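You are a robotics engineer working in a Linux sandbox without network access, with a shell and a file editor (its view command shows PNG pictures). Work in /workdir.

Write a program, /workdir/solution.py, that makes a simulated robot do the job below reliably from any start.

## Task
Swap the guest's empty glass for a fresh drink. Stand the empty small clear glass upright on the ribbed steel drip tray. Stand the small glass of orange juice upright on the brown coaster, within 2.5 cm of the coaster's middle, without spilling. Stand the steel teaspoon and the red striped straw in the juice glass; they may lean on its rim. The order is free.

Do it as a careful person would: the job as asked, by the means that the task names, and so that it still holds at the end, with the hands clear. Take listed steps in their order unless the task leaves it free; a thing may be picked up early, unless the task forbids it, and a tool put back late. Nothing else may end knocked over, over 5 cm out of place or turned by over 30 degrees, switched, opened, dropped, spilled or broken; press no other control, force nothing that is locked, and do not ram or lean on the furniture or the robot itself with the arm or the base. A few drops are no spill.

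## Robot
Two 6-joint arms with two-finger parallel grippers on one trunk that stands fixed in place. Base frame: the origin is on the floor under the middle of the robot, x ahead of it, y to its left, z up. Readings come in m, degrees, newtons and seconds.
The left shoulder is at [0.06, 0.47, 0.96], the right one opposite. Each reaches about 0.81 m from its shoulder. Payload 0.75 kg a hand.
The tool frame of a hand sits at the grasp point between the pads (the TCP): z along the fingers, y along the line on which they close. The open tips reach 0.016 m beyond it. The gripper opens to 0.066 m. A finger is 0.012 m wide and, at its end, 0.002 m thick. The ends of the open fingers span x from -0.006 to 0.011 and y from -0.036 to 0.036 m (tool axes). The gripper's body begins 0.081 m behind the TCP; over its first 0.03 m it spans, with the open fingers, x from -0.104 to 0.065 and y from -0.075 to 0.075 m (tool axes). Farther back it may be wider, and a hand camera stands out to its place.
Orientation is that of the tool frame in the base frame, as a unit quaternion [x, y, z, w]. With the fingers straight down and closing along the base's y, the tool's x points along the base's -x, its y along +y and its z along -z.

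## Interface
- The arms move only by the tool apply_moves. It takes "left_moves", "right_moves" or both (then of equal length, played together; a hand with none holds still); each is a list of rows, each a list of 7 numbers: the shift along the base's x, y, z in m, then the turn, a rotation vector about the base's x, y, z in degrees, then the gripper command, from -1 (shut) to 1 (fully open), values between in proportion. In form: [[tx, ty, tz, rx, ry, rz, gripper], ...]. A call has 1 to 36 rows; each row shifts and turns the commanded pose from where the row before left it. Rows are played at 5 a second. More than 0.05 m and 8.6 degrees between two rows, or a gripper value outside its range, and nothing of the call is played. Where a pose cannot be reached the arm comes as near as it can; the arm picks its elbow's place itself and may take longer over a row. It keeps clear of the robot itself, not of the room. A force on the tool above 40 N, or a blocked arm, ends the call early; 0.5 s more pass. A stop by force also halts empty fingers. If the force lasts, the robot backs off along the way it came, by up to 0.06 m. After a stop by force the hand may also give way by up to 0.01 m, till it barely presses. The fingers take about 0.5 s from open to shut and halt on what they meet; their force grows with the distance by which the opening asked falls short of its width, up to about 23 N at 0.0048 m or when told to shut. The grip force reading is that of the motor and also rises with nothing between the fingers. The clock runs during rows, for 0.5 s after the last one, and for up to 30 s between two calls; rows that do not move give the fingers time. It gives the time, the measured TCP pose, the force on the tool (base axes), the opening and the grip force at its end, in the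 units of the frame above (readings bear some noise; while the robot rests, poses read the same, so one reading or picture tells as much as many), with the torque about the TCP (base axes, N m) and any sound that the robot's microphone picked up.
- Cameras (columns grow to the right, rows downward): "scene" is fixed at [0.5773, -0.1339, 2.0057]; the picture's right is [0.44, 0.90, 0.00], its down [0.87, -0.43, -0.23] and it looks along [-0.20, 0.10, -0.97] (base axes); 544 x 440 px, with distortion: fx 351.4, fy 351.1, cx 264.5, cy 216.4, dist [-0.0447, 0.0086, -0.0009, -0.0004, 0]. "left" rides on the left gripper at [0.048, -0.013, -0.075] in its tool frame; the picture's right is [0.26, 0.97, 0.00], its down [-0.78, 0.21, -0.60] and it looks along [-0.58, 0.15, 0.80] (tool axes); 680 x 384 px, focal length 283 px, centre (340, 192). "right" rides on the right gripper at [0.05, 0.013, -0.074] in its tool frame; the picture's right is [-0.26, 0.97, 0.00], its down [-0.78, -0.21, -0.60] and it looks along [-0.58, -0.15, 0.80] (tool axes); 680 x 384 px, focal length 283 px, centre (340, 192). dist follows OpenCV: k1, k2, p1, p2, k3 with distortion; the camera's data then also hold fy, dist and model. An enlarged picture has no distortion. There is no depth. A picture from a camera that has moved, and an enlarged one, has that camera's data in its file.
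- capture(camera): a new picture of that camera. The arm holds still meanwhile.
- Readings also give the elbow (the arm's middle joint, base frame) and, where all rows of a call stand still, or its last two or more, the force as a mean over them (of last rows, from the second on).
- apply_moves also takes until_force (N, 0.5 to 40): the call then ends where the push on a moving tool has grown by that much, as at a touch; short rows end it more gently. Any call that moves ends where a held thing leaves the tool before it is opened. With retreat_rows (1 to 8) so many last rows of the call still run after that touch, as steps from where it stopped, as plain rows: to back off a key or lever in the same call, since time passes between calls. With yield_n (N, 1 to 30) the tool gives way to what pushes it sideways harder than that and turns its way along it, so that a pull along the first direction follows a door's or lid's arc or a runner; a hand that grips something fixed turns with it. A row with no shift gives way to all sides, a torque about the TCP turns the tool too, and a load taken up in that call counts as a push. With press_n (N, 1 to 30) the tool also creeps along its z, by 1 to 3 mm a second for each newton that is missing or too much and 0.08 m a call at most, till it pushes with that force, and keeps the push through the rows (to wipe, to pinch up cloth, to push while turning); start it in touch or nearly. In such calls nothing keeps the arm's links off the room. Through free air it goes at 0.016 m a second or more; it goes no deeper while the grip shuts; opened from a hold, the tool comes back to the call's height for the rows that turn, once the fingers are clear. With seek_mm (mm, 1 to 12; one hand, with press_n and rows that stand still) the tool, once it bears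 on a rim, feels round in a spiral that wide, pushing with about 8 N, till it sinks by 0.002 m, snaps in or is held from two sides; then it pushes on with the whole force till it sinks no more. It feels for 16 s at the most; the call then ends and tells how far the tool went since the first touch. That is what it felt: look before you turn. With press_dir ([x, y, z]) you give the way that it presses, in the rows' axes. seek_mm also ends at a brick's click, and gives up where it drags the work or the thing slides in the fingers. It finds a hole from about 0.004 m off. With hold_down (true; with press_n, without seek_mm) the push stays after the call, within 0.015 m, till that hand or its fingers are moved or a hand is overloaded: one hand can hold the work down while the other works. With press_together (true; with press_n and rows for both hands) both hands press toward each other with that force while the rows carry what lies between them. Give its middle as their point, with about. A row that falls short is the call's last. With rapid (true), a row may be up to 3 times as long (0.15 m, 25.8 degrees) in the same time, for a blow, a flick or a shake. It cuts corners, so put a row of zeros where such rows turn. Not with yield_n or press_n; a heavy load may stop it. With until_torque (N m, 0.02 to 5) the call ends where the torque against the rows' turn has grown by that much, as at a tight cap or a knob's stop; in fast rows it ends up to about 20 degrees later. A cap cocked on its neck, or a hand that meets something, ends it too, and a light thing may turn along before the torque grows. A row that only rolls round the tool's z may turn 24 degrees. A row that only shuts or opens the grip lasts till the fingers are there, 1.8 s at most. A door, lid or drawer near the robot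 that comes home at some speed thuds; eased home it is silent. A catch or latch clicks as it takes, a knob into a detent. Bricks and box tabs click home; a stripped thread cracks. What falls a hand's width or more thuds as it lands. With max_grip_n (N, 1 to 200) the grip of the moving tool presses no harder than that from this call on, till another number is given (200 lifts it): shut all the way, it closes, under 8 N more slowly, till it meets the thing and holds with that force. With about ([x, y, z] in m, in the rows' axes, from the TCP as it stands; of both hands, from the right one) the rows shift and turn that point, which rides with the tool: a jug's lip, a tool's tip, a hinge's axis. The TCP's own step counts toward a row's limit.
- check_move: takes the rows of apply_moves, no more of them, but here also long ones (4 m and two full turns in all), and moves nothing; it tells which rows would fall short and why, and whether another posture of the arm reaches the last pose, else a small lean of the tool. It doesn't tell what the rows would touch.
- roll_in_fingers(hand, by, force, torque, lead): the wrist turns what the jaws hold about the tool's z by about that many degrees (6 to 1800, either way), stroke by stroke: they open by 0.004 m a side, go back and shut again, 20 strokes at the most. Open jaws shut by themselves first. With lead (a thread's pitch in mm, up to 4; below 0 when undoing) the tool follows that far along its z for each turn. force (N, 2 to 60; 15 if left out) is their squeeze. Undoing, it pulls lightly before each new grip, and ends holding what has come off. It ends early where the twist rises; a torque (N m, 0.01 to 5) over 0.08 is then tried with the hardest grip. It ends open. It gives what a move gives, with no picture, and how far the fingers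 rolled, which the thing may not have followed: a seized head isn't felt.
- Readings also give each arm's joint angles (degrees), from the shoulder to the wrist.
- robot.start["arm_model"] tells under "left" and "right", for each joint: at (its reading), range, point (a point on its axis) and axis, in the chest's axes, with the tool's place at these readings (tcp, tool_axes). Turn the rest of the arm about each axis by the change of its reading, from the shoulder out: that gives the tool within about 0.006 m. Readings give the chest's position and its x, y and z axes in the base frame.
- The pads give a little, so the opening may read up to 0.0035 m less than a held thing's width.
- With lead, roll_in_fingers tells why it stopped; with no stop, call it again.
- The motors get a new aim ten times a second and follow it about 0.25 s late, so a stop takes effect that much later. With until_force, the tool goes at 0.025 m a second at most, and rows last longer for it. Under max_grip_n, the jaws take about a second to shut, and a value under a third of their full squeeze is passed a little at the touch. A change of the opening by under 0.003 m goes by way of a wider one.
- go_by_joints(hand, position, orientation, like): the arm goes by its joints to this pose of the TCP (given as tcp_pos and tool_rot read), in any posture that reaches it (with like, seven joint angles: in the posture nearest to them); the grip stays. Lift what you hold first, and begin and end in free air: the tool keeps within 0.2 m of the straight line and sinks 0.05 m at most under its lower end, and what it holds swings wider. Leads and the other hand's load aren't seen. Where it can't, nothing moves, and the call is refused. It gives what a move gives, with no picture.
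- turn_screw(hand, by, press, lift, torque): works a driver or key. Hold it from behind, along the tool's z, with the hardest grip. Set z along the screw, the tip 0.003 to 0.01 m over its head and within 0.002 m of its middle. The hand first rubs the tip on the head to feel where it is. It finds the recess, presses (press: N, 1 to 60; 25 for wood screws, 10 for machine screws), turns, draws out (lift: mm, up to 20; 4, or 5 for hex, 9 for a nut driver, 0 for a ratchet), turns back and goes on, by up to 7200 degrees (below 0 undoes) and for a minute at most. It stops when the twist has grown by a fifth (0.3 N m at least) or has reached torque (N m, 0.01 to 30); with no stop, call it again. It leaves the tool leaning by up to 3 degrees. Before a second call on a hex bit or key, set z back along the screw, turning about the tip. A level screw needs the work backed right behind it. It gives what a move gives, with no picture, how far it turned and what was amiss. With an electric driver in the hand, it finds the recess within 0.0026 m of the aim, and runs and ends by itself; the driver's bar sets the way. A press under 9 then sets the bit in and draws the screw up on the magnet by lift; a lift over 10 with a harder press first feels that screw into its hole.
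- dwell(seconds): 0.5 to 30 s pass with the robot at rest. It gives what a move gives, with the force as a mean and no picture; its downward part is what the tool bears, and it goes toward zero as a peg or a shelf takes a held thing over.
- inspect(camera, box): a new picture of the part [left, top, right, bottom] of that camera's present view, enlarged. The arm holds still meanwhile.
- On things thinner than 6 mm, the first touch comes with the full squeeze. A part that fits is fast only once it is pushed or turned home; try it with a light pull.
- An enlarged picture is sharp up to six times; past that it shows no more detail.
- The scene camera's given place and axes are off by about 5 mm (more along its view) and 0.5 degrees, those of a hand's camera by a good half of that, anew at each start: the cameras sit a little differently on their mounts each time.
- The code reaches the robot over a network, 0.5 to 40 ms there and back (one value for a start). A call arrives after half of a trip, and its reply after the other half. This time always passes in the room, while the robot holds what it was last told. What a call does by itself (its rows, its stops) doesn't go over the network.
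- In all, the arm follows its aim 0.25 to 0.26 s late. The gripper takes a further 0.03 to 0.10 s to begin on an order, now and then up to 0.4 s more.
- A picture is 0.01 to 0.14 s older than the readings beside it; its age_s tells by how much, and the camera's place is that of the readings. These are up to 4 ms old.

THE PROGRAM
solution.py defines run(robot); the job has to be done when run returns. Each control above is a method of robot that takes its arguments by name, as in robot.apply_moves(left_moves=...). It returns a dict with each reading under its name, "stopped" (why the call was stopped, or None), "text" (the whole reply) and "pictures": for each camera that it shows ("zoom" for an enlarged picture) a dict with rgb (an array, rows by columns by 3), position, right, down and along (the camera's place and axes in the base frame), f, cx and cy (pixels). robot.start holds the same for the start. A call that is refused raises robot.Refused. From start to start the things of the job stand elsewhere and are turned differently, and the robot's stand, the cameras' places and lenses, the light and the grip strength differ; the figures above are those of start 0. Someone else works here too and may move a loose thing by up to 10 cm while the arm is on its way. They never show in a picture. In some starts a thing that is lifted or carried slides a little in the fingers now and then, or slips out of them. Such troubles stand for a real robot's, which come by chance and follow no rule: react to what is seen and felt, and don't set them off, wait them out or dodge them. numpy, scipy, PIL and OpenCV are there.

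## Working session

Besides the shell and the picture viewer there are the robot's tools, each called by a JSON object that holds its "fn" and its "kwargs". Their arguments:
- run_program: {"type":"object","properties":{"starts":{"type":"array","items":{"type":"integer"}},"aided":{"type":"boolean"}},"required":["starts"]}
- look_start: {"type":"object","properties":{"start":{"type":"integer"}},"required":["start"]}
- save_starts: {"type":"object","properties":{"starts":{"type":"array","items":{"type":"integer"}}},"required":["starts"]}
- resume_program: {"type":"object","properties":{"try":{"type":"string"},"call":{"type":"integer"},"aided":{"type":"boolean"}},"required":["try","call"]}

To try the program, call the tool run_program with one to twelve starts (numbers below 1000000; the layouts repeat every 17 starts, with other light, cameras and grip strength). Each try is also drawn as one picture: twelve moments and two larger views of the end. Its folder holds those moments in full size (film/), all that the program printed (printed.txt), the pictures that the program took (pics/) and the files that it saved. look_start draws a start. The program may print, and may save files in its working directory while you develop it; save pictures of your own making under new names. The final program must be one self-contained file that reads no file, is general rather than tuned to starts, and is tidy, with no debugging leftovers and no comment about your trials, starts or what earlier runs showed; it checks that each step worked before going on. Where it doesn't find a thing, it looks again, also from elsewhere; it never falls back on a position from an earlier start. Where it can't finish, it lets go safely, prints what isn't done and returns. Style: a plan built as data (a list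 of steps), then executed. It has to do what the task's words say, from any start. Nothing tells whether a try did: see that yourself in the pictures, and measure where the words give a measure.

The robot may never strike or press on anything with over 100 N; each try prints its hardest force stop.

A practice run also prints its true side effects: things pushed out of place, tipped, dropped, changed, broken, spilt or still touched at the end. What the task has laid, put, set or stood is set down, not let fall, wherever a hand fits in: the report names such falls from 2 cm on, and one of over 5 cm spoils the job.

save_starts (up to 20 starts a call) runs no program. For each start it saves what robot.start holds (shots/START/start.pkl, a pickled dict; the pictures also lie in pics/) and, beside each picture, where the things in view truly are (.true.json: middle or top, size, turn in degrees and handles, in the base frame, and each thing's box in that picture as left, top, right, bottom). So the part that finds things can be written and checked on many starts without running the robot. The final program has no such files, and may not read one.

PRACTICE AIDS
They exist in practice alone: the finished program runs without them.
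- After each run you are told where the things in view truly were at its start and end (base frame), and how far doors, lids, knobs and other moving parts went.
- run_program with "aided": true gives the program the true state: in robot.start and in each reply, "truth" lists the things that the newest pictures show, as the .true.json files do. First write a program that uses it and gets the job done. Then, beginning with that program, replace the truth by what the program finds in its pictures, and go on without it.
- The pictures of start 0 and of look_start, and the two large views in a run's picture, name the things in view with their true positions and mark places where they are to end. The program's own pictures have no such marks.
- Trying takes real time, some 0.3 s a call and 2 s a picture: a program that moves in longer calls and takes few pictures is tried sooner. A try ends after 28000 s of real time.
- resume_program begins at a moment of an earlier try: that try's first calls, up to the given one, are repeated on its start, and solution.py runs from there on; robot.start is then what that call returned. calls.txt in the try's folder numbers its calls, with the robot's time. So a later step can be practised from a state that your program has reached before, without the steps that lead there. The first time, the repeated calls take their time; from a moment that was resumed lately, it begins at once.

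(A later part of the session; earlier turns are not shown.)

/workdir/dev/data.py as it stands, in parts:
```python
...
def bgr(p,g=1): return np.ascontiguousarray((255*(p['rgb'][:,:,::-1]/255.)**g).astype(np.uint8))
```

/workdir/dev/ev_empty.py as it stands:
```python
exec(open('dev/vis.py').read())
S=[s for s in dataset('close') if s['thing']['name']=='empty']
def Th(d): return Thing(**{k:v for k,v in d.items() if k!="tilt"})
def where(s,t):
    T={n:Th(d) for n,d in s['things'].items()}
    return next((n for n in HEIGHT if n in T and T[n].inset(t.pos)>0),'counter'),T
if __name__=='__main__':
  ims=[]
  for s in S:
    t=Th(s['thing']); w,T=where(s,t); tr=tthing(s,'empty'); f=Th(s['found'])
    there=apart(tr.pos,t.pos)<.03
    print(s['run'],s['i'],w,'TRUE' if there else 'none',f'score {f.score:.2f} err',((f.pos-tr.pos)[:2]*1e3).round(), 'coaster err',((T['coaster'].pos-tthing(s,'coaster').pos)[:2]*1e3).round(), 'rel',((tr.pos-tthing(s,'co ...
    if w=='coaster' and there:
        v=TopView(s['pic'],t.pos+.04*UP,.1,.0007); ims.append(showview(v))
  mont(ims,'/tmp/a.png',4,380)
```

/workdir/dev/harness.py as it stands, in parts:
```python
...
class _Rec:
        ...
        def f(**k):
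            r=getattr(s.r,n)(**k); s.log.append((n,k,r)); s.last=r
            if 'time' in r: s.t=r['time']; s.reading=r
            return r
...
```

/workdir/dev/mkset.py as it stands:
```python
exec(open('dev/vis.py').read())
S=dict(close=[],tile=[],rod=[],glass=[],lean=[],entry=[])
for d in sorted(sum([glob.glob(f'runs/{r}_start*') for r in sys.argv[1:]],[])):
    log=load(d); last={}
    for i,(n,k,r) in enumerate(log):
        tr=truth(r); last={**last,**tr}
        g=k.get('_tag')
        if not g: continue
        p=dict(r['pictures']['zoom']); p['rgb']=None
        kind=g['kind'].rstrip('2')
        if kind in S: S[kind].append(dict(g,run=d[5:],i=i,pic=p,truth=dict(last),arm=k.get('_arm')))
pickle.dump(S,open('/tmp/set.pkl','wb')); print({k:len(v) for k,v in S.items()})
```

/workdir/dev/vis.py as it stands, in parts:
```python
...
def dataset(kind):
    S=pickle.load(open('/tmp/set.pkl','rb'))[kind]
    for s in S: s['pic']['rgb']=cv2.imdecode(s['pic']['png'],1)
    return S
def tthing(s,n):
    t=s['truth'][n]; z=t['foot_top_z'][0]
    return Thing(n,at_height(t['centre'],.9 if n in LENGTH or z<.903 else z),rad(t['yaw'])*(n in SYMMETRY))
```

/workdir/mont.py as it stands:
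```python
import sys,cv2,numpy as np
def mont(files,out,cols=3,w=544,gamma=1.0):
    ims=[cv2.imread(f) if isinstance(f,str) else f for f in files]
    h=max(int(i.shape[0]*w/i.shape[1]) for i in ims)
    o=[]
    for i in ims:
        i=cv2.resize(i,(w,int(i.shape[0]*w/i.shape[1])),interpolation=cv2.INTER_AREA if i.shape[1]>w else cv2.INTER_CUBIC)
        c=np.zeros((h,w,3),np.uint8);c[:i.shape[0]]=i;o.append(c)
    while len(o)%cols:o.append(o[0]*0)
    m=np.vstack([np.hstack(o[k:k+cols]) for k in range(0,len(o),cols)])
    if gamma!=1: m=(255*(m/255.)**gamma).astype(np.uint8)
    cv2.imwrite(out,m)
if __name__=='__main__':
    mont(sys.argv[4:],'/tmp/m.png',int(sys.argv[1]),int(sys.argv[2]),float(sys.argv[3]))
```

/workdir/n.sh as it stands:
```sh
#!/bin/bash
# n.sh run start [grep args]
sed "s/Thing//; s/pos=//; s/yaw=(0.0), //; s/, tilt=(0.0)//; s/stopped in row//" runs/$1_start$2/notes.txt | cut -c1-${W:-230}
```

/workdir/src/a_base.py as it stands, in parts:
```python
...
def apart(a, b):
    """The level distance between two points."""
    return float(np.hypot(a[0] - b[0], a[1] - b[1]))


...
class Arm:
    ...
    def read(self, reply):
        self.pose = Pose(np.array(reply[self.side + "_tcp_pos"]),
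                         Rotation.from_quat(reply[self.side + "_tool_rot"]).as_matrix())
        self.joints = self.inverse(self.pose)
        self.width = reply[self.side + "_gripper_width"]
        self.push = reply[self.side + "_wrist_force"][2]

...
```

```bash
cd /workdir && ./n.sh 010 61 | tail -n +100 | cut -c1-220 | head -120
```

```text
[276 294s c89] look ('spoon', ([ 0.475, -0.014,  0.9  ]), yaw=(-1.675), score=1.339) | true [0.47, -0.019, 0.908] yaw -95.0 tilt 176 z [0.897, 0.919]
[276 294s c93] direct 3.4 relayed 4.2 ('spoon', ([0.48 , 0.035, 0.9  ]), yaw=(-1.178), score=0.0)
[277 294s c93] rod spoon left flip False pitch 20 roll 7 from 0.096
[279 306s c94] hand ('spoon', ([0.471, 0.018, 0.9       ]), yaw=(-1.867), score=0.384) tcp [0.471, 0.058, 0.95] miss [-1, 2, -8] w 66.2 | true [0.47, -0.019, 0.908] yaw -95.0 tilt 176 z [0.897, 0.919]
[281 308s c94] hand ('spoon', ([0.475, 0.015, 0.9       ]), yaw=(-1.692), score=0.439) tcp [0.487, 0.082, 0.955] miss [1, 1, -3] w 66.2 | true [0.47, -0.019, 0.908] yaw -95.0 tilt 176 z [0.897, 0.919]
[288 314s c94] touched nominal z 0.917 tcp [0.477, 0.046, 0.914] miss [0, 0, 0] w 30.1 | true [0.47, -0.019, 0.908] yaw -95.0 tilt 176 z [0.897, 0.919]
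[289 315s c94] shut tcp [0.478, 0.046, 0.915] miss [0, 0, 1] w 6.8 | true [0.472, -0.019, 0.908] yaw -98.0 tilt 177 z [0.897, 0.919]
[290 316s c94] lifted tcp [0.479, 0.047, 0.942] miss [1, 1, -5] w 6.8 | true [0.471, -0.018, 0.934] yaw -99.0 tilt 176 z [0.923, 0.946] | mine [0.477, 0.017, 0.93] yaw -97 el 1 footz 0.929
[294 329s c94] entry tcp [0.583, 0.126, 1.111] miss [0, 0, 0] w 6.8 | true [0.594, 0.145, 1.043] yaw 86.0 tilt 100 z [0.972, 1.114] | mine [0.588, 0.127, 1.079] yaw 100 el 70 footz 1.013
[295 329s c94] still ('juice', ([0.602, 0.136, 0.906]), score=0.539) | true [0.558, 0.142, 0.954] yaw 151.0 tilt 17 z [0.898, 1.01]
[297 332s c94] final tcp [0.58, 0.131, 1.041] miss [-2, -3, 24] w 6.8 | true [0.593, 0.152, 0.974] yaw 88.0 tilt 101 z [0.903, 1.045] | mine [0.585, 0.131, 1.009] yaw 96 el 72 footz 0.942
[298 333s c94] released tcp [0.58, 0.135, 1.014] miss [-2, 1, -3] w 23.6 | true [0.6, 0.081, 0.914] yaw 94.0 tilt 176 z [0.903, 0.925]
[300 340s c94] parked tcp [0.265, 0.645, 1.132] miss [-2, 2, 12] w 23.6 | true [0.6, 0.081, 0.914] yaw 94.0 tilt 176 z [0.903, 0.925]
[301 340s c95] look ('tray', ([0.595, 0.423, 0.9  ]), yaw=(-0.453), score=1.560) | true [0.603, 0.42, 0.905] yaw 153.0 tilt 0 z [0.9, 0.911]
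[302 340s c95] look ('coaster', ([0.588, 0.142, 0.9  ]), score=1.530) | true [0.585, 0.14, 0.903] yaw -90.0 tilt 0 z [0.9, 0.906]
[303 340s c95] look ('juice', ([0.555, 0.127, 0.906]), score=2.217) | true [0.552, 0.126, 0.949] yaw 139.0 tilt 0 z [0.906, 0.991]
[304 340s c95] look ('empty', ([0.605, 0.421, 0.911]), score=2.207) | true [0.604, 0.422, 0.954] yaw -60.0 tilt 0 z [0.911, 0.996]
[305 340s c95] look ('straw', ([ 0.6  , -0.284,  0.9  ]), yaw=(0.907), score=1.641) | true [0.595, -0.288, 0.903] yaw -128.0 tilt 67 z [0.899, 0.907]
[322 340s c109] look None | true [0.6, 0.081, 0.914] yaw 94.0 tilt 176 z [0.903, 0.925]
[322 340s c109] TROUBLE the coaster is not free | true [0.552, 0.126, 0.949] yaw 139.0 tilt 0 z [0.906, 0.991]
[336 388s c121] sweep ('spoon', ([0.626, 0.535, 0.9       ]), yaw=(2.844), score=0.981) | true [0.6, 0.081, 0.914] yaw 94.0 tilt 176 z [0.903, 0.925]
[336 388s c125] direct inf relayed 10.1 ('spoon', ([0.48 , 0.245, 0.9  ]), yaw=(-1.570), score=0.0)
[336 388s c125] rod spoon left flip False pitch -25 roll 14 from 0.095
[338 399s c126] hand ('spoon', ([0.662, 0.502, 0.9       ]), yaw=(2.949), score=0.366) tcp [0.642, 0.546, 0.944] miss [-3, -2, -12] w 65.5 | true [0.6, 0.081, 0.914] yaw 94.0 tilt 176 z [0.903, 0.925]
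[338 399s c126] TROUBLE the spoon has moved | true [0.6, 0.081, 0.914] yaw 94.0 tilt 176 z [0.903, 0.925]
[340 405s c126] look ('tray', ([0.595, 0.423, 0.9  ]), yaw=(-0.453), score=1.565) | true [0.603, 0.42, 0.905] yaw 153.0 tilt 0 z [0.9, 0.911]
[341 405s c126] look ('coaster', ([0.588, 0.142, 0.9  ]), score=1.521) | true [0.585, 0.14, 0.903] yaw -90.0 tilt 0 z [0.9, 0.906]
[342 405s c126] look ('juice', ([0.555, 0.127, 0.906]), score=2.231) | true [0.552, 0.126, 0.949] yaw 139.0 tilt 0 z [0.906, 0.991]
[343 405s c126] look ('empty', ([0.605, 0.422, 0.911]), score=2.220) | true [0.604, 0.422, 0.954] yaw -60.0 tilt 0 z [0.911, 0.996]
[344 405s c126] look ('straw', ([ 0.6  , -0.284,  0.9  ]), yaw=(0.907), score=1.641) | true [0.595, -0.288, 0.903] yaw -128.0 tilt 67 z [0.899, 0.907]
[361 405s c140] look None | true [0.6, 0.081, 0.914] yaw 94.0 tilt 176 z [0.903, 0.925]
[361 405s c141] glass juice left side 1 tilt 36 cost 1.3
[363 425s c142] hand ('juice', ([0.548, 0.119, 0.902]), score=0.689) tcp [0.54, 0.141, 1.028] miss [3, -1, -8] w 65.5 | true [0.552, 0.126, 0.949] yaw 139.0 tilt 0 z [0.906, 0.991]
[365 427s c144] hand ('juice', ([0.549, 0.116   , 0.899]), score=0.675) tcp [0.534, 0.13, 1.024] miss [2, -1, -8] w 65.5 | true [0.552, 0.126, 0.949] yaw 139.0 tilt 0 z [0.906, 0.991]
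[368 434s c144] before shut tcp [0.574, 0.142, 0.979] miss [-1, -1, 1] w 45.7 | true [0.552, 0.126, 0.949] yaw 139.0 tilt 0 z [0.906, 0.991]
[369 435s c144] shut tcp [0.574, 0.142, 0.978] miss [0, -1, 1] w 5.9 | true [0.556, 0.122, 0.951] yaw 148.0 tilt 6 z [0.905, 0.998]
[370 436s c144] lifted tcp [0.581, 0.148, 1.005] miss [0, 2, -3] w 6.0 | true [0.562, 0.128, 0.977] yaw 148.0 tilt 6 z [0.931, 1.024]
[371 438s c144] carried tcp [0.605, 0.16, 1.004] miss [-1, 1, -4] w 6.0 | true [0.587, 0.139, 0.977] yaw 150.0 tilt 6 z [0.93, 1.024]
[376 442s c144] down nominal z 0.978 tcp [0.607, 0.16, 0.987] miss [0, 0, 0] w 6.0 | true [0.591, 0.138, 0.961] yaw 151.0 tilt 7 z [0.913, 1.008]
[377 443s c144] open tcp [0.608, 0.16, 0.988] miss [0, 0, 1] w 39.6 | true [0.587, 0.157, 0.955] yaw 140.0 tilt 18 z [0.897, 1.012]
[380 448s c144] look ('tray', ([0.595, 0.423, 0.9  ]), yaw=(-0.453), score=1.573) | true [0.603, 0.42, 0.905] yaw 153.0 tilt 0 z [0.9, 0.911]
[381 448s c144] look ('coaster', ([0.589, 0.141, 0.9  ]), score=1.640) | true [0.585, 0.139, 0.903] yaw -90.0 tilt 0 z [0.9, 0.906]
[382 448s c144] look ('juice', ([0.584, 0.158, 0.906]), score=2.187) | true [0.583, 0.154, 0.954] yaw 140.0 tilt 18 z [0.899, 1.009]
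[383 448s c144] look ('empty', ([0.605, 0.421, 0.911]), score=2.216) | true [0.604, 0.422, 0.954] yaw -60.0 tilt 0 z [0.911, 0.996]
[384 448s c144] look ('straw', ([ 0.6  , -0.284,  0.9  ]), yaw=(0.907), score=1.642) | true [0.595, -0.288, 0.903] yaw -128.0 tilt 67 z [0.899, 0.907]
[401 448s c160] look None | true [0.6, 0.08, 0.914] yaw 94.0 tilt 176 z [0.903, 0.925]
[401 448s c161] glass juice left side 1 tilt 36 cost 1.3
[403 471s c162] hand ('juice', ([0.587, 0.157, 0.904]), score=0.501) tcp [0.553, 0.162, 1.03] miss [1, -2, -6] w 65.8 | true [0.583, 0.154, 0.954] yaw 140.0 tilt 18 z [0.899, 1.009]
[405 473s c164] hand ('juice', ([0.585, 0.159, 0.907]), score=0.513) tcp [0.56, 0.174, 1.032] miss [1, 0, -2] w 65.8 | true [0.583, 0.154, 0.954] yaw 140.0 tilt 18 z [0.899, 1.009]
[408 479s c164] before shut tcp [0.608, 0.188, 0.987] miss [0, 0, 1] w 46.1 | true [0.583, 0.154, 0.954] yaw 140.0 tilt 18 z [0.899, 1.009]
[409 480s c164] shut tcp [0.609, 0.186, 0.989] miss [0, -1, 3] w 4.2 | true [0.6, 0.154, 0.955] yaw 158.0 tilt 13 z [0.901, 1.009]
[410 482s c164] lifted tcp [0.611, 0.184, 1.002] miss [0, 1, -6] w 3.6 | true [0.603, 0.153, 0.964] yaw 157.0 tilt 11 z [0.912, 1.016]
[411 483s c164] carried tcp [0.614, 0.172, 1.006] miss [-1, 1, -1] w 3.6 | true [0.605, 0.141, 0.968] yaw 155.0 tilt 12 z [0.916, 1.021]
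[417 487s c164] down nominal z 0.986 tcp [0.616, 0.17, 0.988] miss [0, 0, 0] w 3.9 | true [0.609, 0.137, 0.953] yaw 158.0 tilt 14 z [0.899, 1.008]
[418 488s c164] open tcp [0.616, 0.17, 0.988] miss [0, -1, 0] w 39.6 | true [0.616, 0.137, 0.953] yaw 157.0 tilt 13 z [0.901, 1.005]
[421 494s c165] look ('tray', ([0.595, 0.423, 0.9  ]), yaw=(-0.453), score=1.565) | true [0.603, 0.42, 0.905] yaw 153.0 tilt 0 z [0.9, 0.911]
[422 494s c165] look ('coaster', ([0.589, 0.14 , 0.9  ]), score=1.616) | true [0.586, 0.138, 0.903] yaw -91.0 tilt 0 z [0.9, 0.906]
[423 494s c165] look ('juice', ([0.619, 0.14 , 0.906]), score=2.023) | true [0.616, 0.137, 0.953] yaw 157.0 tilt 13 z [0.901, 1.005]
[424 494s c165] look ('empty', ([0.605, 0.422, 0.911]), score=2.204) | true [0.604, 0.422, 0.954] yaw -60.0 tilt 0 z [0.911, 0.996]
[425 494s c165] look ('straw', ([ 0.6  , -0.284,  0.9  ]), yaw=(0.907), score=1.641) | true [0.595, -0.288, 0.903] yaw -128.0 tilt 67 z [0.899, 0.907]
[442 494s c182] look None | true [0.616, 0.053, 0.907] yaw 94.0 tilt 175 z [0.895, 0.919]
[442 494s c182] glass juice left side 1 tilt 44 cost 1.9
[444 517s c184] hand ('juice', ([0.622, 0.149, 0.902]), score=0.619) tcp [0.561, 0.173, 1.032] miss [1, -4, -4] w 65.6 | true [0.616, 0.137, 0.953] yaw 157.0 tilt 13 z [0.901, 1.005]
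[446 520s c185] hand ('juice', ([0.616, 0.150, 0.905]), score=0.594) tcp [0.564, 0.182, 1.03] miss [0, -1, -3] w 65.6 | true [0.616, 0.137, 0.953] yaw 157.0 tilt 13 z [0.901, 1.005]
[449 527s c185] before shut tcp [0.641, 0.179, 0.983] miss [0, 1, 0] w 45.8 | true [0.616, 0.137, 0.953] yaw 157.0 tilt 13 z [0.901, 1.005]
[450 528s c185] shut tcp [0.64, 0.175, 0.986] miss [0, -3, 2] w 5.5 | true [0.627, 0.141, 0.954] yaw 165.0 tilt 19 z [0.9, 1.009]
[451 530s c186] lifted tcp [0.636, 0.178, 0.996] miss [2, 0, -12] w 4.2 | true [0.626, 0.15, 0.954] yaw 165.0 tilt 6 z [0.908, 1.001]
[452 531s c186] carried tcp [0.611, 0.177, 1.007] miss [0, 0, -1] w 4.2 | true [0.6, 0.149, 0.966] yaw 164.0 tilt 6 z [0.918, 1.013]
[457 535s c186] down nominal z 0.984 tcp [0.609, 0.177, 0.992] miss [0, 0, 0] w 4.2 | true [0.6, 0.149, 0.951] yaw 165.0 tilt 7 z [0.903, 1.0]
[458 536s c186] open tcp [0.609, 0.177, 0.992] miss [0, 0, 1] w 40.3 | true [0.6, 0.143, 0.949] yaw 167.0 tilt 0 z [0.906, 0.991]
[461 542s c186] look ('tray', ([0.595, 0.423, 0.9  ]), yaw=(-0.453), score=1.564) | true [0.603, 0.42, 0.905] yaw 153.0 tilt 0 z [0.9, 0.911]
[462 542s c186] look ('coaster', ([0.59, 0.14, 0.9 ]), score=1.850) | true [0.587, 0.138, 0.903] yaw -91.0 tilt 0 z [0.9, 0.906]
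[463 542s c186] look ('juice', ([0.603, 0.146, 0.906]), score=2.178) | true [0.6, 0.143, 0.949] yaw 167.0 tilt 0 z [0.906, 0.991]
[464 542s c186] look ('empty', ([0.605, 0.421, 0.911]), score=2.218) | true [0.604, 0.422, 0.954] yaw -60.0 tilt 0 z [0.911, 0.996]
[465 542s c186] look ('straw', ([ 0.6  , -0.284,  0.9  ]), yaw=(0.907), score=1.642) | true [0.595, -0.288, 0.903] yaw -128.0 tilt 67 z [0.899, 0.907]
[481 542s c201] look ('spoon', ([0.619, 0.05 , 0.9  ]), yaw=(1.623), score=1.130) | true [0.616, 0.047, 0.905] yaw 93.0 tilt 174 z [0.891, 0.919]
[481 542s c205] direct inf relayed inf None
[481 542s c205] TROUBLE no arm can take the spoon to the juice | true [0.616, 0.047, 0.905] yaw 93.0 tilt 174 z [0.891, 0.919]
[481 542s c210] direct inf relayed 2.3 ('straw', ([ 0.445, -0.07 ,  0.9  ]), yaw=(1.570), score=0.0)
[481 542s c210] rod straw right flip False pitch -35 roll 0 from 0.134
[483 571s c210] hand ('straw', ([ 0.599, -0.280,  0.9       ]), yaw=(0.942), score=0.819) tcp [0.611, -0.251, 0.944] miss [-3, 0, -9] w 66.0 | true [0.595, -0.288, 0.903] yaw -128.0 tilt 67 z [0.899, 0.907]
[485 572s c210] hand ('straw', ([ 0.598, -0.283,  0.9       ]), yaw=(0.942), score=0.814) tcp [0.622, -0.251, 0.954] miss [1, 0, 1] w 66.0 | true [0.595, -0.288, 0.903] yaw -128.0 tilt 67 z [0.899, 0.907]
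[497 581s c210] touched nominal z 0.916 tcp [0.614, -0.261, 0.913] miss [0, 0, 0] w 29.8 | true [0.595, -0.288, 0.903] yaw -128.0 tilt 67 z [0.899, 0.907]
[498 582s c210] shut tcp [0.614, -0.261, 0.913] miss [0, 0, 0] w 4.5 | true [0.594, -0.288, 0.903] yaw -128.0 tilt 67 z [0.899, 0.907]
[499 584s c210] lifted tcp [0.614, -0.259, 0.941] miss [0, 2, -6] w 4.5 | true [0.594, -0.286, 0.932] yaw -128.0 tilt 68 z [0.926, 0.937] | mine [0.598, -0.281, 0.928] yaw -126 el -1 footz 0.930
[507 593s c210] laid tcp [0.444, -0.042, 0.912] miss [0, 1, 1] w 30.5 | true [0.443, -0.074, 0.903] yaw -92.0 tilt 67 z [0.899, 0.907]
[510 600s c211] look ('tray', ([0.595, 0.423, 0.9  ]), yaw=(-0.453), score=1.571) | true [0.603, 0.42, 0.905] yaw 153.0 tilt 0 z [0.9, 0.911]
[511 600s c211] look ('coaster', ([0.59, 0.14, 0.9 ]), score=1.810) | true [0.587, 0.138, 0.903] yaw -91.0 tilt 0 z [0.9, 0.906]
[512 600s c211] look ('juice', ([0.603, 0.146, 0.906]), score=2.238) | true [0.6, 0.143, 0.949] yaw 167.0 tilt 0 z [0.906, 0.991]
[513 600s c211] look ('empty', ([0.605, 0.422, 0.911]), score=2.219) | true [0.604, 0.422, 0.954] yaw -60.0 tilt 0 z [0.911, 0.996]
[514 600s c211] look ('straw', ([ 0.448, -0.074,  0.9  ]), yaw=(1.535), score=1.649) | true [0.443, -0.074, 0.903] yaw -92.0 tilt 67 z [0.899, 0.907]
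[515 600s c211] look ('spoon', ([0.619, 0.05 , 0.9  ]), yaw=(1.640), score=1.090) | true [0.616, 0.047, 0.905] yaw 93.0 tilt 174 z [0.891, 0.919]
[515 600s c216] direct inf relayed inf None
[515 600s c216] TROUBLE no arm can take the spoon to the juice | true [0.616, 0.047, 0.905] yaw 93.0 tilt 174 z [0.891, 0.919]
[516 600s c216] rod straw left flip False pitch 30 roll 0 from 0.160
[518 612s c217] hand ('straw', ([ 0.441, -0.042,  0.9       ]), yaw=(1.535), score=0.593) tcp [0.448, 0.038, 0.951] miss [-1, 1, -4] w 66.0 | true [0.443, -0.074, 0.903] yaw -92.0 tilt 67 z [0.899, 0.907]
[520 613s c217] hand ('straw', ([ 0.439, -0.043,  0.9       ]), yaw=(1.535), score=0.513) tcp [0.447, 0.058, 0.949] miss [2, 0, -6] w 66.0 | true [0.443, -0.074, 0.903] yaw -92.0 tilt 67 z [0.899, 0.907]
[528 620s c217] touched nominal z 0.916 tcp [0.441, 0.023, 0.912] miss [0, 0, 0] w 29.8 | true [0.443, -0.074, 0.903] yaw -92.0 tilt 67 z [0.899, 0.907]
[529 621s c217] shut tcp [0.443, 0.023, 0.914] miss [1, 0, 2] w 0.2 | true [0.443, -0.075, 0.903] yaw -92.0 tilt 67 z [0.899, 0.907]
[530 623s c217] lifted tcp [0.443, 0.024, 0.941] miss [1, -1, -5] w 0.2 | true [0.443, -0.075, 0.903] yaw -92.0 tilt 67 z [0.899, 0.907] | mine [0.441, -0.043, 0.926] yaw -92 el 1 footz 0.924
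[530 623s c217] TROUBLE the fingers missed the straw | true [0.443, -0.075, 0.903] yaw -92.0 tilt 67 z [0.899, 0.907]
[533 629s c217] look ('tray', ([0.595, 0.423, 0.9  ]), yaw=(-0.453), score=1.568) | true [0.603, 0.42, 0.905] yaw 153.0 tilt 0 z [0.9, 0.911]
[534 629s c217] look ('coaster', ([0.59, 0.14, 0.9 ]), score=1.810) | true [0.587, 0.138, 0.903] yaw -91.0 tilt 0 z [0.9, 0.906]
[535 629s c218] look ('juice', ([0.603, 0.146, 0.906]), score=2.236) | true [0.6, 0.143, 0.949] yaw 167.0 tilt 0 z [0.906, 0.991]
[536 629s c218] look ('empty', ([0.605, 0.421, 0.911]), score=2.225) | true [0.604, 0.422, 0.954] yaw -60.0 tilt 0 z [0.911, 0.996]
[537 629s c218] look ('straw', ([ 0.447, -0.074,  0.9  ]), yaw=(1.535), score=1.652) | true [0.443, -0.075, 0.903] yaw -92.0 tilt 67 z [0.899, 0.907]
[538 629s c218] look ('spoon', ([0.619, 0.05 , 0.9  ]), yaw=(1.640), score=1.096) | true [0.616, 0.047, 0.905] yaw 93.0 tilt 174 z [0.891, 0.919]
[538 629s c223] direct inf relayed inf None
[538 629s c223] TROUBLE no arm can take the spoon to the juice | true [0.616, 0.047, 0.905] yaw 93.0 tilt 174 z [0.891, 0.919]
[539 629s c224] rod straw left flip False pitch 30 roll 0 from 0.160
[541 643s c224] hand ('straw', ([ 0.440, -0.055,  0.9       ]), yaw=(1.535), score=0.586) tcp [0.446, 0.036, 0.946] miss [-3, 0, -9] w 66.3 | true [0.443, -0.075, 0.903] yaw -92.0 tilt 67 z [0.899, 0.907]
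[543 644s c224] hand ('straw', ([ 0.440, -0.055,  0.9       ]), yaw=(1.535), score=0.570) tcp [0.443, 0.047, 0.946] miss [-2, 3, -10] w 66.3 | true [0.443, -0.075, 0.903] yaw -92.0 tilt 67 z [0.899, 0.907]
[552 652s c224] touched nominal z 0.916 tcp [0.442, 0.012, 0.912] miss [-1, 0, 0] w 30.1 | true [0.443, -0.075, 0.903] yaw -92.0 tilt 67 z [0.899, 0.907]
[553 653s c224] shut tcp [0.442, 0.012, 0.912] miss [-1, 0, 1] w 4.5 | true [0.445, -0.076, 0.904] yaw -91.0 tilt 69 z [0.899, 0.908]
[554 654s c224] lifted tcp [0.444, 0.011, 0.944] miss [0, -1, -3] w 4.5 | true [0.445, -0.076, 0.934] yaw -92.0 tilt 69 z [0.928, 0.94] | mine [0.441, -0.056, 0.929] yaw -92 el 1 footz 0.928
[557 664s c225] entry tcp [0.536, 0.128, 1.164] miss [1, -1, 1] w 4.5 | true [0.586, 0.128, 1.084] yaw 10.0 tilt 116 z [0.994, 1.173] | mine [0.564, 0.135, 1.101] yaw 40 el 63 footz 1.013
[558 664s c225] still ('juice', ([0.596, 0.141, 0.906]), score=1.648) | true [0.593, 0.141, 0.951] yaw 164.0 tilt 7 z [0.902, 1.0]
[560 668s c225] final tcp [0.543, 0.137, 1.07] miss [-2, 0, 1] w 4.5 | true [0.596, 0.099, 0.996] yaw -38.0 tilt 120 z [0.912, 1.081] | mine [0.57, 0.144, 1.007] yaw 40 el 63 footz 0.920
[561 669s c225] released tcp [0.543, 0.139, 1.066] miss [-1, 2, -3] w 24.4 | true [0.561, 0.086, 0.904] yaw -23.0 tilt 162 z [0.899, 0.91]
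[563 675s c225] parked tcp [0.262, 0.644, 1.133] miss [-4, 1, 13] w 24.4 | true [0.561, 0.086, 0.904] yaw -23.0 tilt 162 z [0.899, 0.91]
```

```bash
cd /workdir && cat dev/vis.py dev/ev_empty2.py dev/grasps.py; python3 dev/mkset.py 009 010; ./n.sh 010 61 | head -40 | cut -c1-200
```

```text
import sys,time; sys.path.insert(0,'/workdir/dev')
from data import *
for f in ('a_base','b_vision','c_plan'): exec(open(f'/workdir/src/{f}.py').read())
def tthings(r): return {n:Thing(n,at_height(t['centre'],t['foot_top_z'][0]),rad(t['yaw'])*(n in SYMMETRY)) for n,t in truth(r).items()}
def showview(v,things=(),layer=None):
    im=np.ascontiguousarray((255*(v.rgb[:,:,::-1]/255.)**.6*(.3+.7*v.seen[...,None])).astype(np.uint8))
    if layer=='edge':
        e=v.layers['edge']; im=cv2.cvtColor(np.dstack([(np.angle(e)/np.pi*90+90),0*e.real+255,abs(e)*255]).astype(np.uint8),cv2.COLOR_HSV2BGR)
    elif layer: im=np.ascontiguousarray((255*np.dstack([v.layers['cork'],v.layers['orange'],v.layers['red']])).astype(np.uint8))
    for t,shape,col in things:
        for part in shape:
            c=(v.flatten(Pose(t.pos,about_z(t.yaw)).turned(turn(getattr(t,'tilt',0)*heading(angle_of(v.centre-v.eye)+np.pi/2)),v.centre).to_base(part.points[part.weights>0]))-v.centre)/v.cell+v.middle
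            for r,q,_ in c: cv2.circle(im,(int(round(q)),int(round(r))),1,col,-1)
    return np.ascontiguousarray(im[::-1,::-1])
def finger_corners(pose,opening):
    lo,hi=hand_boxes(opening)
    return [pose.to_base(np.array(list(product(*zip(a,b))))) for a,b in zip(lo[4:],hi[4:])]
def pose_of(r,side): return Pose(np.array(r[side+'_tcp_pos']),Rotation.from_quat(r[side+'_tool_rot']).as_matrix())
import re
def hand_samples(run,s):
    log=load(f'runs/{run}_start{s}'); out=[]; names=[]
    for l in open(f'runs/{run}_start{s}/printed.txt'):
        m=re.match(r'\[(\d+) \d+s\] (glass|rod) (\w+)',l)
        if m: names.append((int(m[1]),m[3]))
    for i,(n,k,r) in enumerate(log):
        if n=='capture' and k['camera']!='scene':
            name=[b for a,b in names if a<i][-1]; T=tthings(r); T2=tthings(log[i+1][2])
            if name in T: out.append((s,i,name,T[name],r['pictures'][k['camera']],log[i+1][2]['pictures']['zoom'],pose_of(log[i-1][2],k['camera'])))
    return out
def dataset(kind):
    S=pickle.load(open('/tmp/set.pkl','rb'))[kind]
    for s in S: s['pic']['rgb']=cv2.imdecode(s['pic']['png'],1)
    return S
def tthing(s,n):
    t=s['truth'][n]; z=t['foot_top_z'][0]
    return Thing(n,at_height(t['centre'],.9 if n in LENGTH or z<.903 else z),rad(t['yaw'])*(n in SYMMETRY))
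exec(open('dev/ev_empty.py').read().split("if __name__")[0])
def gs(sight,footw=1,fl=.0042,nf=20):
    above_apex = sight[2] * np.tan(WALL_SLOPE) + FOOT_RADIUS
    out=np.hypot(sight[0], sight[1])
    aside = np.arccos(min(1.0, above_apex / out))
    n=2+int(min(10,GLASS_HEIGHT*out/sight[2]*np.sin(aside)/fl))
    flanks = [np.linspace(FOOT_RADIUS * way, RIM_RADIUS * way + GLASS_HEIGHT * UP, n)
              for way in (heading(angle_of(sight) + aside), heading(angle_of(sight) - aside))]
    return [outline("edge", [circle(GLASS_HEIGHT * UP, RIM_RADIUS - 0.001, 56), *flanks,
                             circle(0.004 * UP, FOOT_RADIUS - 0.001, nf)],[1,1,1,footw])]
import collections
for label,mask,shape in [('new',.001,glass_shape)]:
  R=collections.defaultdict(list)
  for s in S:
    t=Th(s['thing']); w,T=where(s,t); tr=tthing(s,'empty'); there=apart(tr.pos,t.pos)<.03
    hid=[T['juice'].points()]
    if mask: hid+=[circle(p,mask,6) for p in circle(T['coaster'].pos+COASTER_HEIGHT*UP,COASTER_RADIUS,120)]
    v=TopView(s['pic'],t.pos+GLASS_HEIGHT*UP,.1,.0007,hid,T['tray'].yaw+np.pi/2 if w=='tray' else None)
    f=v.locate(t,shape(v.eye-t.pos),.03)
    e=apart(f.pos-tr.pos,T['coaster'].pos-tthing(s,'coaster').pos)
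    R[w,there].append(f'{f.score*100:.0f}'+(f'({e*1e3:.0f})' if there and e>.005 else ''))
  print(label)
  for k in sorted(R): print('  ',k,' '.join(sorted(R[k])))
import sys,re,glob,pickle,numpy as np
from scipy.spatial.transform import Rotation
for d in sorted(sum([glob.glob(f'runs/{r}_start*') for r in sys.argv[1].split(',')],[])):
    log=pickle.load(open(d+'/log.pkl','rb')); L=open(d+'/notes.txt').read().split('\n')
    for j,l in enumerate(L):
        m=re.match(r'\[\d+ .*?\] rod (\w+) (\w+) flip (\w+) pitch (\S+) roll (\S+)',l)
        if m: g=m.groups()
        m=re.match(r'\[(\d+) .*?\] touched nominal z (\S+)',l)
        if not m: continue
        i=int(m[1]); nom=float(m[2]); s=g[1]; w=log[i+2][2].get(s+'_gripper_width',0)*1e3 if i+2<len(log) else 0
        if len(sys.argv)>2 and sys.argv[2]=='miss' and w>.6: continue
        seq=[]
        for k in range(i-7,i+2):
            n,a,r=log[k]
            if n!='apply_moves': continue
            dz=sum(x[2] for x in a[s+'_moves'])*1e3
            seq.append(f"{dz:+.0f}:{(r[s+'_tcp_pos'][2]-nom)*1e3:.1f}/{r[s+'_wrist_force'][2]:.0f}")
        r=log[i][2]; el=r[s+'_joint angles'][3]
        print(d[-2:],g[0],s[0],g[2][0],'p'+g[3],'r'+g[4],f'el{el:.0f}',' '.join(seq[-8:]),f'w{w:.1f}','MISS' if w<.6 else '')
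{'close': 747, 'tile': 158, 'rod': 138, 'glass': 106, 'lean': 37, 'entry': 22}
[15 7s c8] look ('tray', ([0.595, 0.423, 0.9  ]), yaw=(-0.453), score=1.618) | true [0.603, 0.42, 0.905] yaw 153.0 tilt 0 z [0.9, 0.911]
[16 7s c9] look ('coaster', ([0.588, 0.141, 0.9  ]), score=2.115) | true [0.585, 0.14, 0.903] yaw -90.0 tilt 0 z [0.9, 0.906]
[17 7s c10] look ('juice', ([ 0.475, -0.081,  0.9  ]), score=1.878) | true [0.469, -0.084, 0.943] yaw 70.0 tilt 0 z [0.9, 0.985]
[23 7s c11] look None | true [0.585, 0.14, 0.949] yaw -90.0 tilt 0 z [0.906, 0.991]
[24 7s c16] look ('straw', ([ 0.597, -0.282,  0.9  ]), yaw=(0.925), score=1.433) | true [0.592, -0.286, 0.903] yaw -128.0 tilt 0 z [0.9, 0.906]
[25 7s c33] look ('spoon', ([ 0.644, -0.141,  0.9  ]), yaw=(-2.722), score=1.859) | true [0.64, -0.144, 0.907] yaw -157.0 tilt 0 z [0.9, 0.914]
[39 62s c34] sweep ('empty', ([0.516, 0.196, 0.9       ]), score=0.992) | true [0.585, 0.14, 0.949] yaw -90.0 tilt 0 z [0.906, 0.991]
[39 62s c35] glass empty left side 1 tilt 20 cost 0.4
[41 68s c36] hand ('empty', ([0.535, 0.181 , 0.889]), score=0.362) tcp [0.504, 0.203, 1.021] miss [-2, 0, -9] w 65.8 | true [0.585, 0.14, 0.949] yaw -90.0 tilt 0 z [0.906, 0.991]
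[43 70s c38] hand ('empty', ([0.529, 0.188, 0.906]), score=0.345) tcp [0.524, 0.188, 1.015] miss [-1, 0, -4] w 65.8 | true [0.585, 0.14, 0.949] yaw -90.0 tilt 0 z [0.906, 0.991]
[45 72s c39] hand ('empty', ([0.543, 0.183, 0.897]), score=0.368) tcp [0.522, 0.195, 1.033] miss [2, 0, -4] w 65.8 | true [0.585, 0.14, 0.949] yaw -90.0 tilt 0 z [0.906, 0.991]
[48 78s c39] before shut tcp [0.563, 0.213, 0.974] miss [-1, 0, 0] w 46.0 | true [0.585, 0.14, 0.949] yaw -90.0 tilt 0 z [0.906, 0.991]
[49 79s c39] shut tcp [0.563, 0.213, 0.972] miss [-2, 0, -2] w 0.0 | true [0.585, 0.14, 0.949] yaw -90.0 tilt 0 z [0.906, 0.991]
[49 79s c39] TROUBLE the fingers missed the empty | true [0.585, 0.14, 0.949] yaw -90.0 tilt 0 z [0.906, 0.991]
[52 84s c39] look ('tray', ([0.595, 0.423, 0.9  ]), yaw=(-0.453), score=1.605) | true [0.603, 0.42, 0.905] yaw 153.0 tilt 0 z [0.9, 0.911]
[53 84s c39] look ('coaster', ([0.588, 0.141, 0.9  ]), score=2.113) | true [0.585, 0.14, 0.903] yaw -90.0 tilt 0 z [0.9, 0.906]
[54 84s c39] look ('juice', ([ 0.475, -0.081,  0.9  ]), score=1.880) | true [0.469, -0.084, 0.943] yaw 70.0 tilt 0 z [0.9, 0.985]
[73 84s c41] look None | true [0.585, 0.14, 0.949] yaw -90.0 tilt 0 z [0.906, 0.991]
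[74 84s c41] look ('straw', ([ 0.596, -0.281,  0.9  ]), yaw=(0.925), score=1.438) | true [0.592, -0.286, 0.903] yaw -128.0 tilt 0 z [0.9, 0.906]
[75 84s c42] look ('spoon', ([ 0.644, -0.141,  0.9  ]), yaw=(-2.722), score=1.821) | true [0.64, -0.144, 0.907] yaw -157.0 tilt 0 z [0.9, 0.914]
[89 111s c43] sweep ('empty', ([ 0.637, -0.111,  0.9       ]), score=0.874) | true [0.585, 0.14, 0.949] yaw -90.0 tilt 0 z [0.906, 0.991]
[89 111s c43] TROUBLE the hand cameras do not show the empty | true [0.585, 0.14, 0.949] yaw -90.0 tilt 0 z [0.906, 0.991]
[90 111s c43] look ('tray', ([0.595, 0.423, 0.9  ]), yaw=(-0.453), score=1.605) | true [0.603, 0.42, 0.905] yaw 153.0 tilt 0 z [0.9, 0.911]
[91 111s c43] look ('coaster', ([0.588, 0.141, 0.9  ]), score=2.115) | true [0.585, 0.14, 0.903] yaw -90.0 tilt 0 z [0.9, 0.906]
[92 111s c43] look ('juice', ([ 0.475, -0.081,  0.9  ]), score=1.877) | true [0.469, -0.084, 0.943] yaw 70.0 tilt 0 z [0.9, 0.985]
[111 111s c45] look None | true [0.585, 0.14, 0.949] yaw -90.0 tilt 0 z [0.906, 0.991]
[112 111s c45] look ('straw', ([ 0.597, -0.282,  0.9  ]), yaw=(0.925), score=1.437) | true [0.592, -0.286, 0.903] yaw -128.0 tilt 0 z [0.9, 0.906]
[113 111s c46] look ('spoon', ([ 0.644, -0.141,  0.9  ]), yaw=(-2.722), score=1.822) | true [0.64, -0.144, 0.907] yaw -157.0 tilt 0 z [0.9, 0.914]
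[113 111s c46] TROUBLE the empty is nowhere to be seen | true [0.585, 0.14, 0.949] yaw -90.0 tilt 0 z [0.906, 0.991]
[113 111s c47] glass juice right side 1 tilt 36 cost 4.8
[115 120s c49] hand ('juice', ([ 0.470, -0.083,  0.902]), score=0.760) tcp [0.466, -0.089, 1.022] miss [-1, 0, -8] w 66.1 | true [0.469, -0.084, 0.943] yaw 70.0 tilt 0 z [0.9, 0.985]
[117 126s c49] before shut tcp [0.449, -0.055, 0.98] miss [0, -2, 1] w 45.9 | true [0.469, -0.084, 0.943] yaw 70.0 tilt 0 z [0.9, 0.985]
[118 128s c49] shut tcp [0.451, -0.054, 0.981] miss [2, -1, 1] w 5.2 | true [0.475, -0.082, 0.943] yaw 78.0 tilt 1 z [0.9, 0.987]
[119 129s c49] lifted tcp [0.448, -0.048, 1.001] miss [-1, 0, -7] w 5.2 | true [0.471, -0.075, 0.962] yaw 79.0 tilt 1 z [0.919, 1.006]
[120 132s c49] carried tcp [0.444, 0.016, 1.006] miss [0, 0, -1] w 5.1 | true [0.476, 0.002, 0.968] yaw 103.0 tilt 2 z [0.924, 1.012]
[127 137s c49] down nominal z 0.980 tcp [0.444, 0.018, 0.98] miss [0, 0, 0] w 5.3 | true [0.477, 0.004, 0.944] yaw 103.0 tilt 2 z [0.899, 0.988]
[128 138s c49] open tcp [0.444, 0.018, 0.981] miss [0, 0, 1] w 40.1 | true [0.478, 0.005, 0.943] yaw 103.0 tilt 0 z [0.9, 0.985]
[131 145s c49] look ('tray', ([0.595, 0.423, 0.9  ]), yaw=(-0.453), score=1.595) | true [0.603, 0.42, 0.905] yaw 153.0 tilt 0 z [0.9, 0.911]
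[132 145s c50] look ('coaster', ([0.588, 0.141, 0.9  ]), score=2.114) | true [0.585, 0.14, 0.903] yaw -90.0 tilt 0 z [0.9, 0.906]
[133 145s c50] look ('juice', ([0.483, 0.006, 0.9  ]), score=2.133) | true [0.478, 0.005, 0.943] yaw 103.0 tilt 0 z [0.9, 0.985]
```

```bash
cd /workdir && cat dev/data.py dev/ev_empty.py && cat > /tmp/v1.py <<'E'
exec(open('dev/vis.py').read())
S=[s for s in dataset('close') if s['thing']['name']=='empty' and s['run'] in('010_start61','009_start44')]
ims=[]
for s in S:
    t=s['thing']
    if apart(t['pos'],s['things']['coaster']['pos'])<.01 and len([1 for a in ims if a[0]==s['run']])<1:
        ims.append((s['run'],s['pic']['rgb'][:,:,::-1].copy())); print(s['run'],s['i'],s['found'])
cv2.imwrite('/tmp/a.png',np.hstack([i for _,i in ims]))
E
python3 /tmp/v1.py
```

```text
import pickle,sys,glob,cv2,numpy as np
sys.path.insert(0,'/workdir')
from mont import mont
NM={'steel drip tray':'tray','coaster':'coaster','teaspoon':'spoon','paper straw':'straw'}
def truth(r):
    o={}; gl=[]
    for t in r.get('truth',[]):
        if 'centre' in t:
            if t['name']=='small glass': gl.append(t)
            elif t['name'] in NM: o[NM[t['name']]]=t
    if len(gl)==2: o['empty'],o['juice']=gl
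    return o
def load(path):
    log=pickle.load(open(path+'/log.pkl','rb'))
    for n,k,r in log:
        for p in r.get('pictures',{}).values():
            if p.get('rgb') is None: p['rgb']=cv2.imdecode(p['png'],1)
    return log
def bgr(p,g=1): return np.ascontiguousarray((255*(p['rgb'][:,:,::-1]/255.)**g).astype(np.uint8))
exec(open('dev/vis.py').read())
S=[s for s in dataset('close') if s['thing']['name']=='empty']
def Th(d): return Thing(**{k:v for k,v in d.items() if k!="tilt"})
def where(s,t):
    T={n:Th(d) for n,d in s['things'].items()}
    return next((n for n in HEIGHT if n in T and T[n].inset(t.pos)>0),'counter'),T
if __name__=='__main__':
  ims=[]
  for s in S:
    t=Th(s['thing']); w,T=where(s,t); tr=tthing(s,'empty'); f=Th(s['found'])
    there=apart(tr.pos,t.pos)<.03
    print(s['run'],s['i'],w,'TRUE' if there else 'none',f'score {f.score:.2f} err',((f.pos-tr.pos)[:2]*1e3).round(), 'coaster err',((T['coaster'].pos-tthing(s,'coaster').pos)[:2]*1e3).round(), 'rel',((tr.pos-tthing(s,'coaster').pos)[:2]*1e3).round() if w=='coaster' else '')
    if w=='coaster' and there:
        v=TopView(s['pic'],t.pos+.04*UP,.1,.0007); ims.append(showview(v))
  mont(ims,'/tmp/a.png',4,380)
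009_start44 18 {'name': 'empty', 'pos': array([0.56 , 0.159, 0.906]), 'yaw': np.float64(0.0), 'standing': False, 'score': 1.430103513929579, 'tilt': 0.0}
010_start61 19 {'name': 'empty', 'pos': array([0.587, 0.141, 0.906]), 'yaw': np.float64(0.0), 'standing': False, 'score': 0.9692224589261141}
```

View /tmp/a.png

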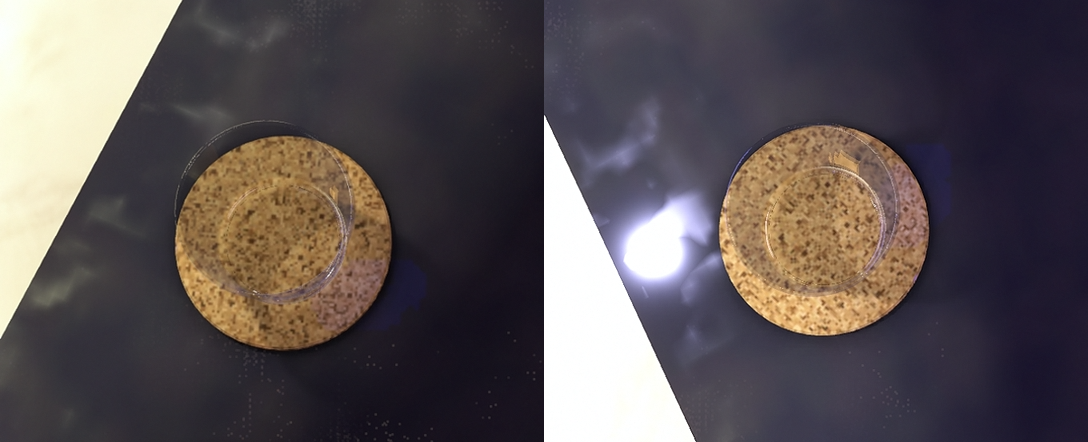

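```bash
cd /workdir && cat > /tmp/v2.py <<'E'
exec(open('dev/ev_empty.py').read().split("if __name__")[0])
import collections
R=collections.defaultdict(list)
for s in S:
    if not s['run'].startswith('010'): continue
    t=Th(s['thing']); w,T=where(s,t); tr=tthing(s,'empty'); f=Th(s['found']); there=apart(tr.pos,t.pos)<.035
    R[w,there].append(f'{f.score*100:.0f}')
for k in sorted(R): print('  ',k,' '.join(sorted(R[k],key=int)))
G=dataset('glass')
for n in ('empty','juice'):
  print(n,' '.join(sorted(f"{s['found']['score']*100:.0f}"+('*' if apart(s['found']['pos'],s['truth'][n]['centre'])>.025 else '') for s in G if s['thing']['name']==n and s['run'].startswith('010'))))
G=dataset('rod')
for n in ('spoon','straw'):
  print(n,' '.join(sorted(f"{s['found']['score']*100:.0f}"+('*' if apart(s['found']['pos'],s['truth'][n]['centre'])>.025 else '') for s in G if s['thing']['name']==n and s['run'].startswith('010'))))
E
python3 /tmp/v2.py; python3 dev/ev_empty2.py
```

```text
   ('coaster', False) 0
   ('coaster', True) 91 91 91 92 96 97 97 97 126 127 144 145 146 147 161 164 164 164 168 169 170 170 171 171 172 175 176 177 182 194 197
   ('counter', False) 0 30 31 31 45 51 61 61 61 61 71 78 85 86 94 98 100 106 110 119 123 123
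   ('counter', True) 130
   ('tray', False) 21 31 31 35 36 38 44 48 60 61 63 65 66 66 68 70 79 79 79 80 80 90 117 159
   ('tray', True) 93 93 93 94 94 94 98 124 128 128 128 133 153 156 160 161 174 182 186 187 190 195 195 196 196 196 196 196 197 197 198 198 198 201 203 207 211 211 212 213 217 220 221 221 221 222 222 222 222 222 222 223 236 237 240 248 258 259 259 260 263 285 286 288 289 289 295 295 301 301 303 303 303 304
empty 35* 36* 37* 49 51 51 54 56 57 58 58 59 59 59 62 63 64 64 65 69 72 73
juice 50 51 59 60 62 66 68 69 69 70 71 73 74 76 77 77 78 80 81 83 84 84 87
spoon 37* 38* 44* 50 52 53 54 55 55 56 57 58 58 59 59 59 60 61 61 61 61 62 62 62 63 63 63 64 64 65 65 65 66 67 67 67 68 69
straw 51* 57 59 59* 73 73 74 74 75 75 75 76 77 77 78 78 78 80 81 81 81 82 82 83 83 84 84 85 85 88 89 89 89 91 94 94Traceback (most recent call last):
  File "/workdir/dev/ev_empty2.py", line 19, in <module>
    f=v.locate(t,shape(v.eye-t.pos),.03)
                 ~~~~~^^^^^^^^^^^^^
TypeError: glass_shape() missing 1 required positional argument: 'foot_weight'
```

```bash
cd /workdir && cat > /tmp/v2.py <<'E'
exec(open('dev/ev_empty.py').read().split("if __name__")[0])
ims=[]
for s in S:
    if not s['run'].startswith('010'): continue
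    t=Th(s['thing']); w,T=where(s,t); tr=tthing(s,'empty'); f=Th(s['found']); there=apart(tr.pos,t.pos)<.035
    if (there and f.score<1.2) or (not there and f.score>.85):
        print(s['run'],s['i'],w,there,f'{f.score:.2f}',t.pos.round(3),f.pos.round(3),tr.pos.round(3))
E
python3 /tmp/v2.py
```

```text
010_start46 19 tray False 1.17 [0.455 0.276 0.911] [0.455 0.264 0.911] [0.375 0.14  0.906]
010_start49 19 counter False 0.86 [0.355 0.199 0.9  ] [0.357 0.226 0.9  ] [ 0.46  -0.006  0.906]
010_start49 20 counter False 0.98 [ 0.358 -0.29   0.9  ] [ 0.358 -0.29   0.9  ] [ 0.46  -0.006  0.906]
010_start50 19 counter False 1.06 [0.45  0.384 0.9  ] [0.45  0.383 0.9  ] [0.46  0.135 0.906]
010_start50 20 counter False 1.10 [0.438 0.404 0.9  ] [0.45  0.383 0.9  ] [0.46  0.135 0.906]
010_start51 19 tray False 0.90 [0.358 0.272 0.911] [0.364 0.272 0.911] [0.499 0.14  0.906]
010_start51 20 counter False 0.85 [ 0.343 -0.601  0.9  ] [ 0.343 -0.605  0.9  ] [0.499 0.14  0.906]
010_start52 19 counter False 1.19 [0.356 0.011 0.9  ] [0.355 0.024 0.9  ] [0.46  0.144 0.906]
010_start52 20 counter False 1.00 [0.68  0.158 0.9  ] [0.68  0.157 0.9  ] [0.46  0.144 0.906]
010_start52 48 tray True 0.98 [0.624 0.271 0.911] [0.624 0.272 0.911] [0.624 0.282 0.911]
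010_start52 71 tray True 0.94 [0.624 0.272 0.911] [0.624 0.272 0.911] [0.624 0.282 0.911]
010_start52 93 tray True 0.94 [0.624 0.272 0.911] [0.624 0.272 0.911] [0.624 0.282 0.911]
010_start52 125 tray True 0.94 [0.624 0.272 0.911] [0.624 0.272 0.911] [0.624 0.282 0.911]
010_start52 164 tray True 0.93 [0.624 0.272 0.911] [0.624 0.272 0.911] [0.624 0.282 0.911]
010_start52 189 tray True 0.93 [0.624 0.272 0.911] [0.624 0.272 0.911] [0.624 0.282 0.911]
010_start52 217 tray True 0.93 [0.624 0.272 0.911] [0.624 0.272 0.911] [0.624 0.282 0.911]
010_start55 20 counter False 1.23 [0.426 0.401 0.9  ] [0.422 0.393 0.9  ] [0.46  0.156 0.906]
010_start55 21 counter False 1.23 [0.428 0.404 0.9  ] [0.422 0.393 0.9  ] [0.46  0.156 0.906]
010_start55 22 counter False 0.94 [ 0.521 -0.098  0.9  ] [ 0.522 -0.098  0.9  ] [0.46  0.156 0.906]
010_start56 19 tray False 1.59 [0.556 0.225 0.911] [0.554 0.2   0.911] [ 0.46  -0.014  0.906]
010_start61 19 coaster True 0.97 [0.589 0.139 0.906] [0.587 0.141 0.906] [0.585 0.14  0.906]
010_start61 23 coaster True 0.92 [0.588 0.141 0.906] [0.587 0.141 0.906] [0.585 0.14  0.906]
010_start61 69 coaster True 0.97 [0.589 0.139 0.906] [0.587 0.141 0.906] [0.585 0.14  0.906]
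010_start61 73 coaster True 0.91 [0.588 0.141 0.906] [0.587 0.141 0.906] [0.585 0.14  0.906]
010_start61 107 coaster True 0.97 [0.59  0.139 0.906] [0.588 0.139 0.906] [0.585 0.14  0.906]
010_start61 111 coaster True 0.91 [0.588 0.141 0.906] [0.587 0.141 0.906] [0.585 0.14  0.906]
010_start61 148 coaster True 0.96 [0.589 0.139 0.906] [0.587 0.141 0.906] [0.585 0.14  0.906]
010_start61 152 coaster True 0.91 [0.588 0.141 0.906] [0.587 0.141 0.906] [0.585 0.14  0.906]
```

```bash
cd /workdir && ls dev && cat > /tmp/v3.py <<'E'
exec(open('dev/vis.py').read())
S=dataset('entry')
print(S[0].keys())
ims=[bgr(s['pic'],.7) for s in S]
mont(ims[:20],'/tmp/a.png',4,420)
for s in S[:20]: print(s['run'],s['i'],s.get('name'),s['pic']['f'])
E
python3 /tmp/v3.py
```

```text
chain.py
collect.py
data.py
e1.py
e2.py
ed.py
ev_empty.py
ev_empty2.py
ev_glass.py
ev_lean.py
ev_rod.py
ev_spoon.py
exp_eval.py
exp_spoon.py
grasps.py
harness.py
jerr.py
jfit.py
lib0.py
log.py
mkset.py
ov.py
plantest.py
plantest2.py
show_glass.py
truth_eyes.py
vis.py
dict_keys(['kind', 'name', 'held', 'side', 'glass', 'offset', 'pose', 'aim', 'run', 'i', 'pic', 'truth', 'arm'])
009_start32 84 spoon 1925.4
009_start32 110 straw 1925.4
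009_start33 129 spoon 3077.6
009_start33 158 straw 3077.6
009_start34 109 spoon 2337.4
009_start34 136 straw 2337.4
009_start35 137 spoon 2266.9
009_start35 166 straw 2266.9
009_start36 97 spoon 1993.0
009_start36 152 straw 1993.0
009_start37 128 spoon 2677.8
009_start37 180 straw 2677.8
009_start38 142 spoon 2290.0
009_start38 175 straw 2290.0
009_start39 117 spoon 2125.8
009_start39 166 straw 2125.8
009_start41 164 spoon 1906.6
009_start41 194 straw 1906.6
009_start42 154 spoon 2162.6
009_start42 182 straw 2162.6
```

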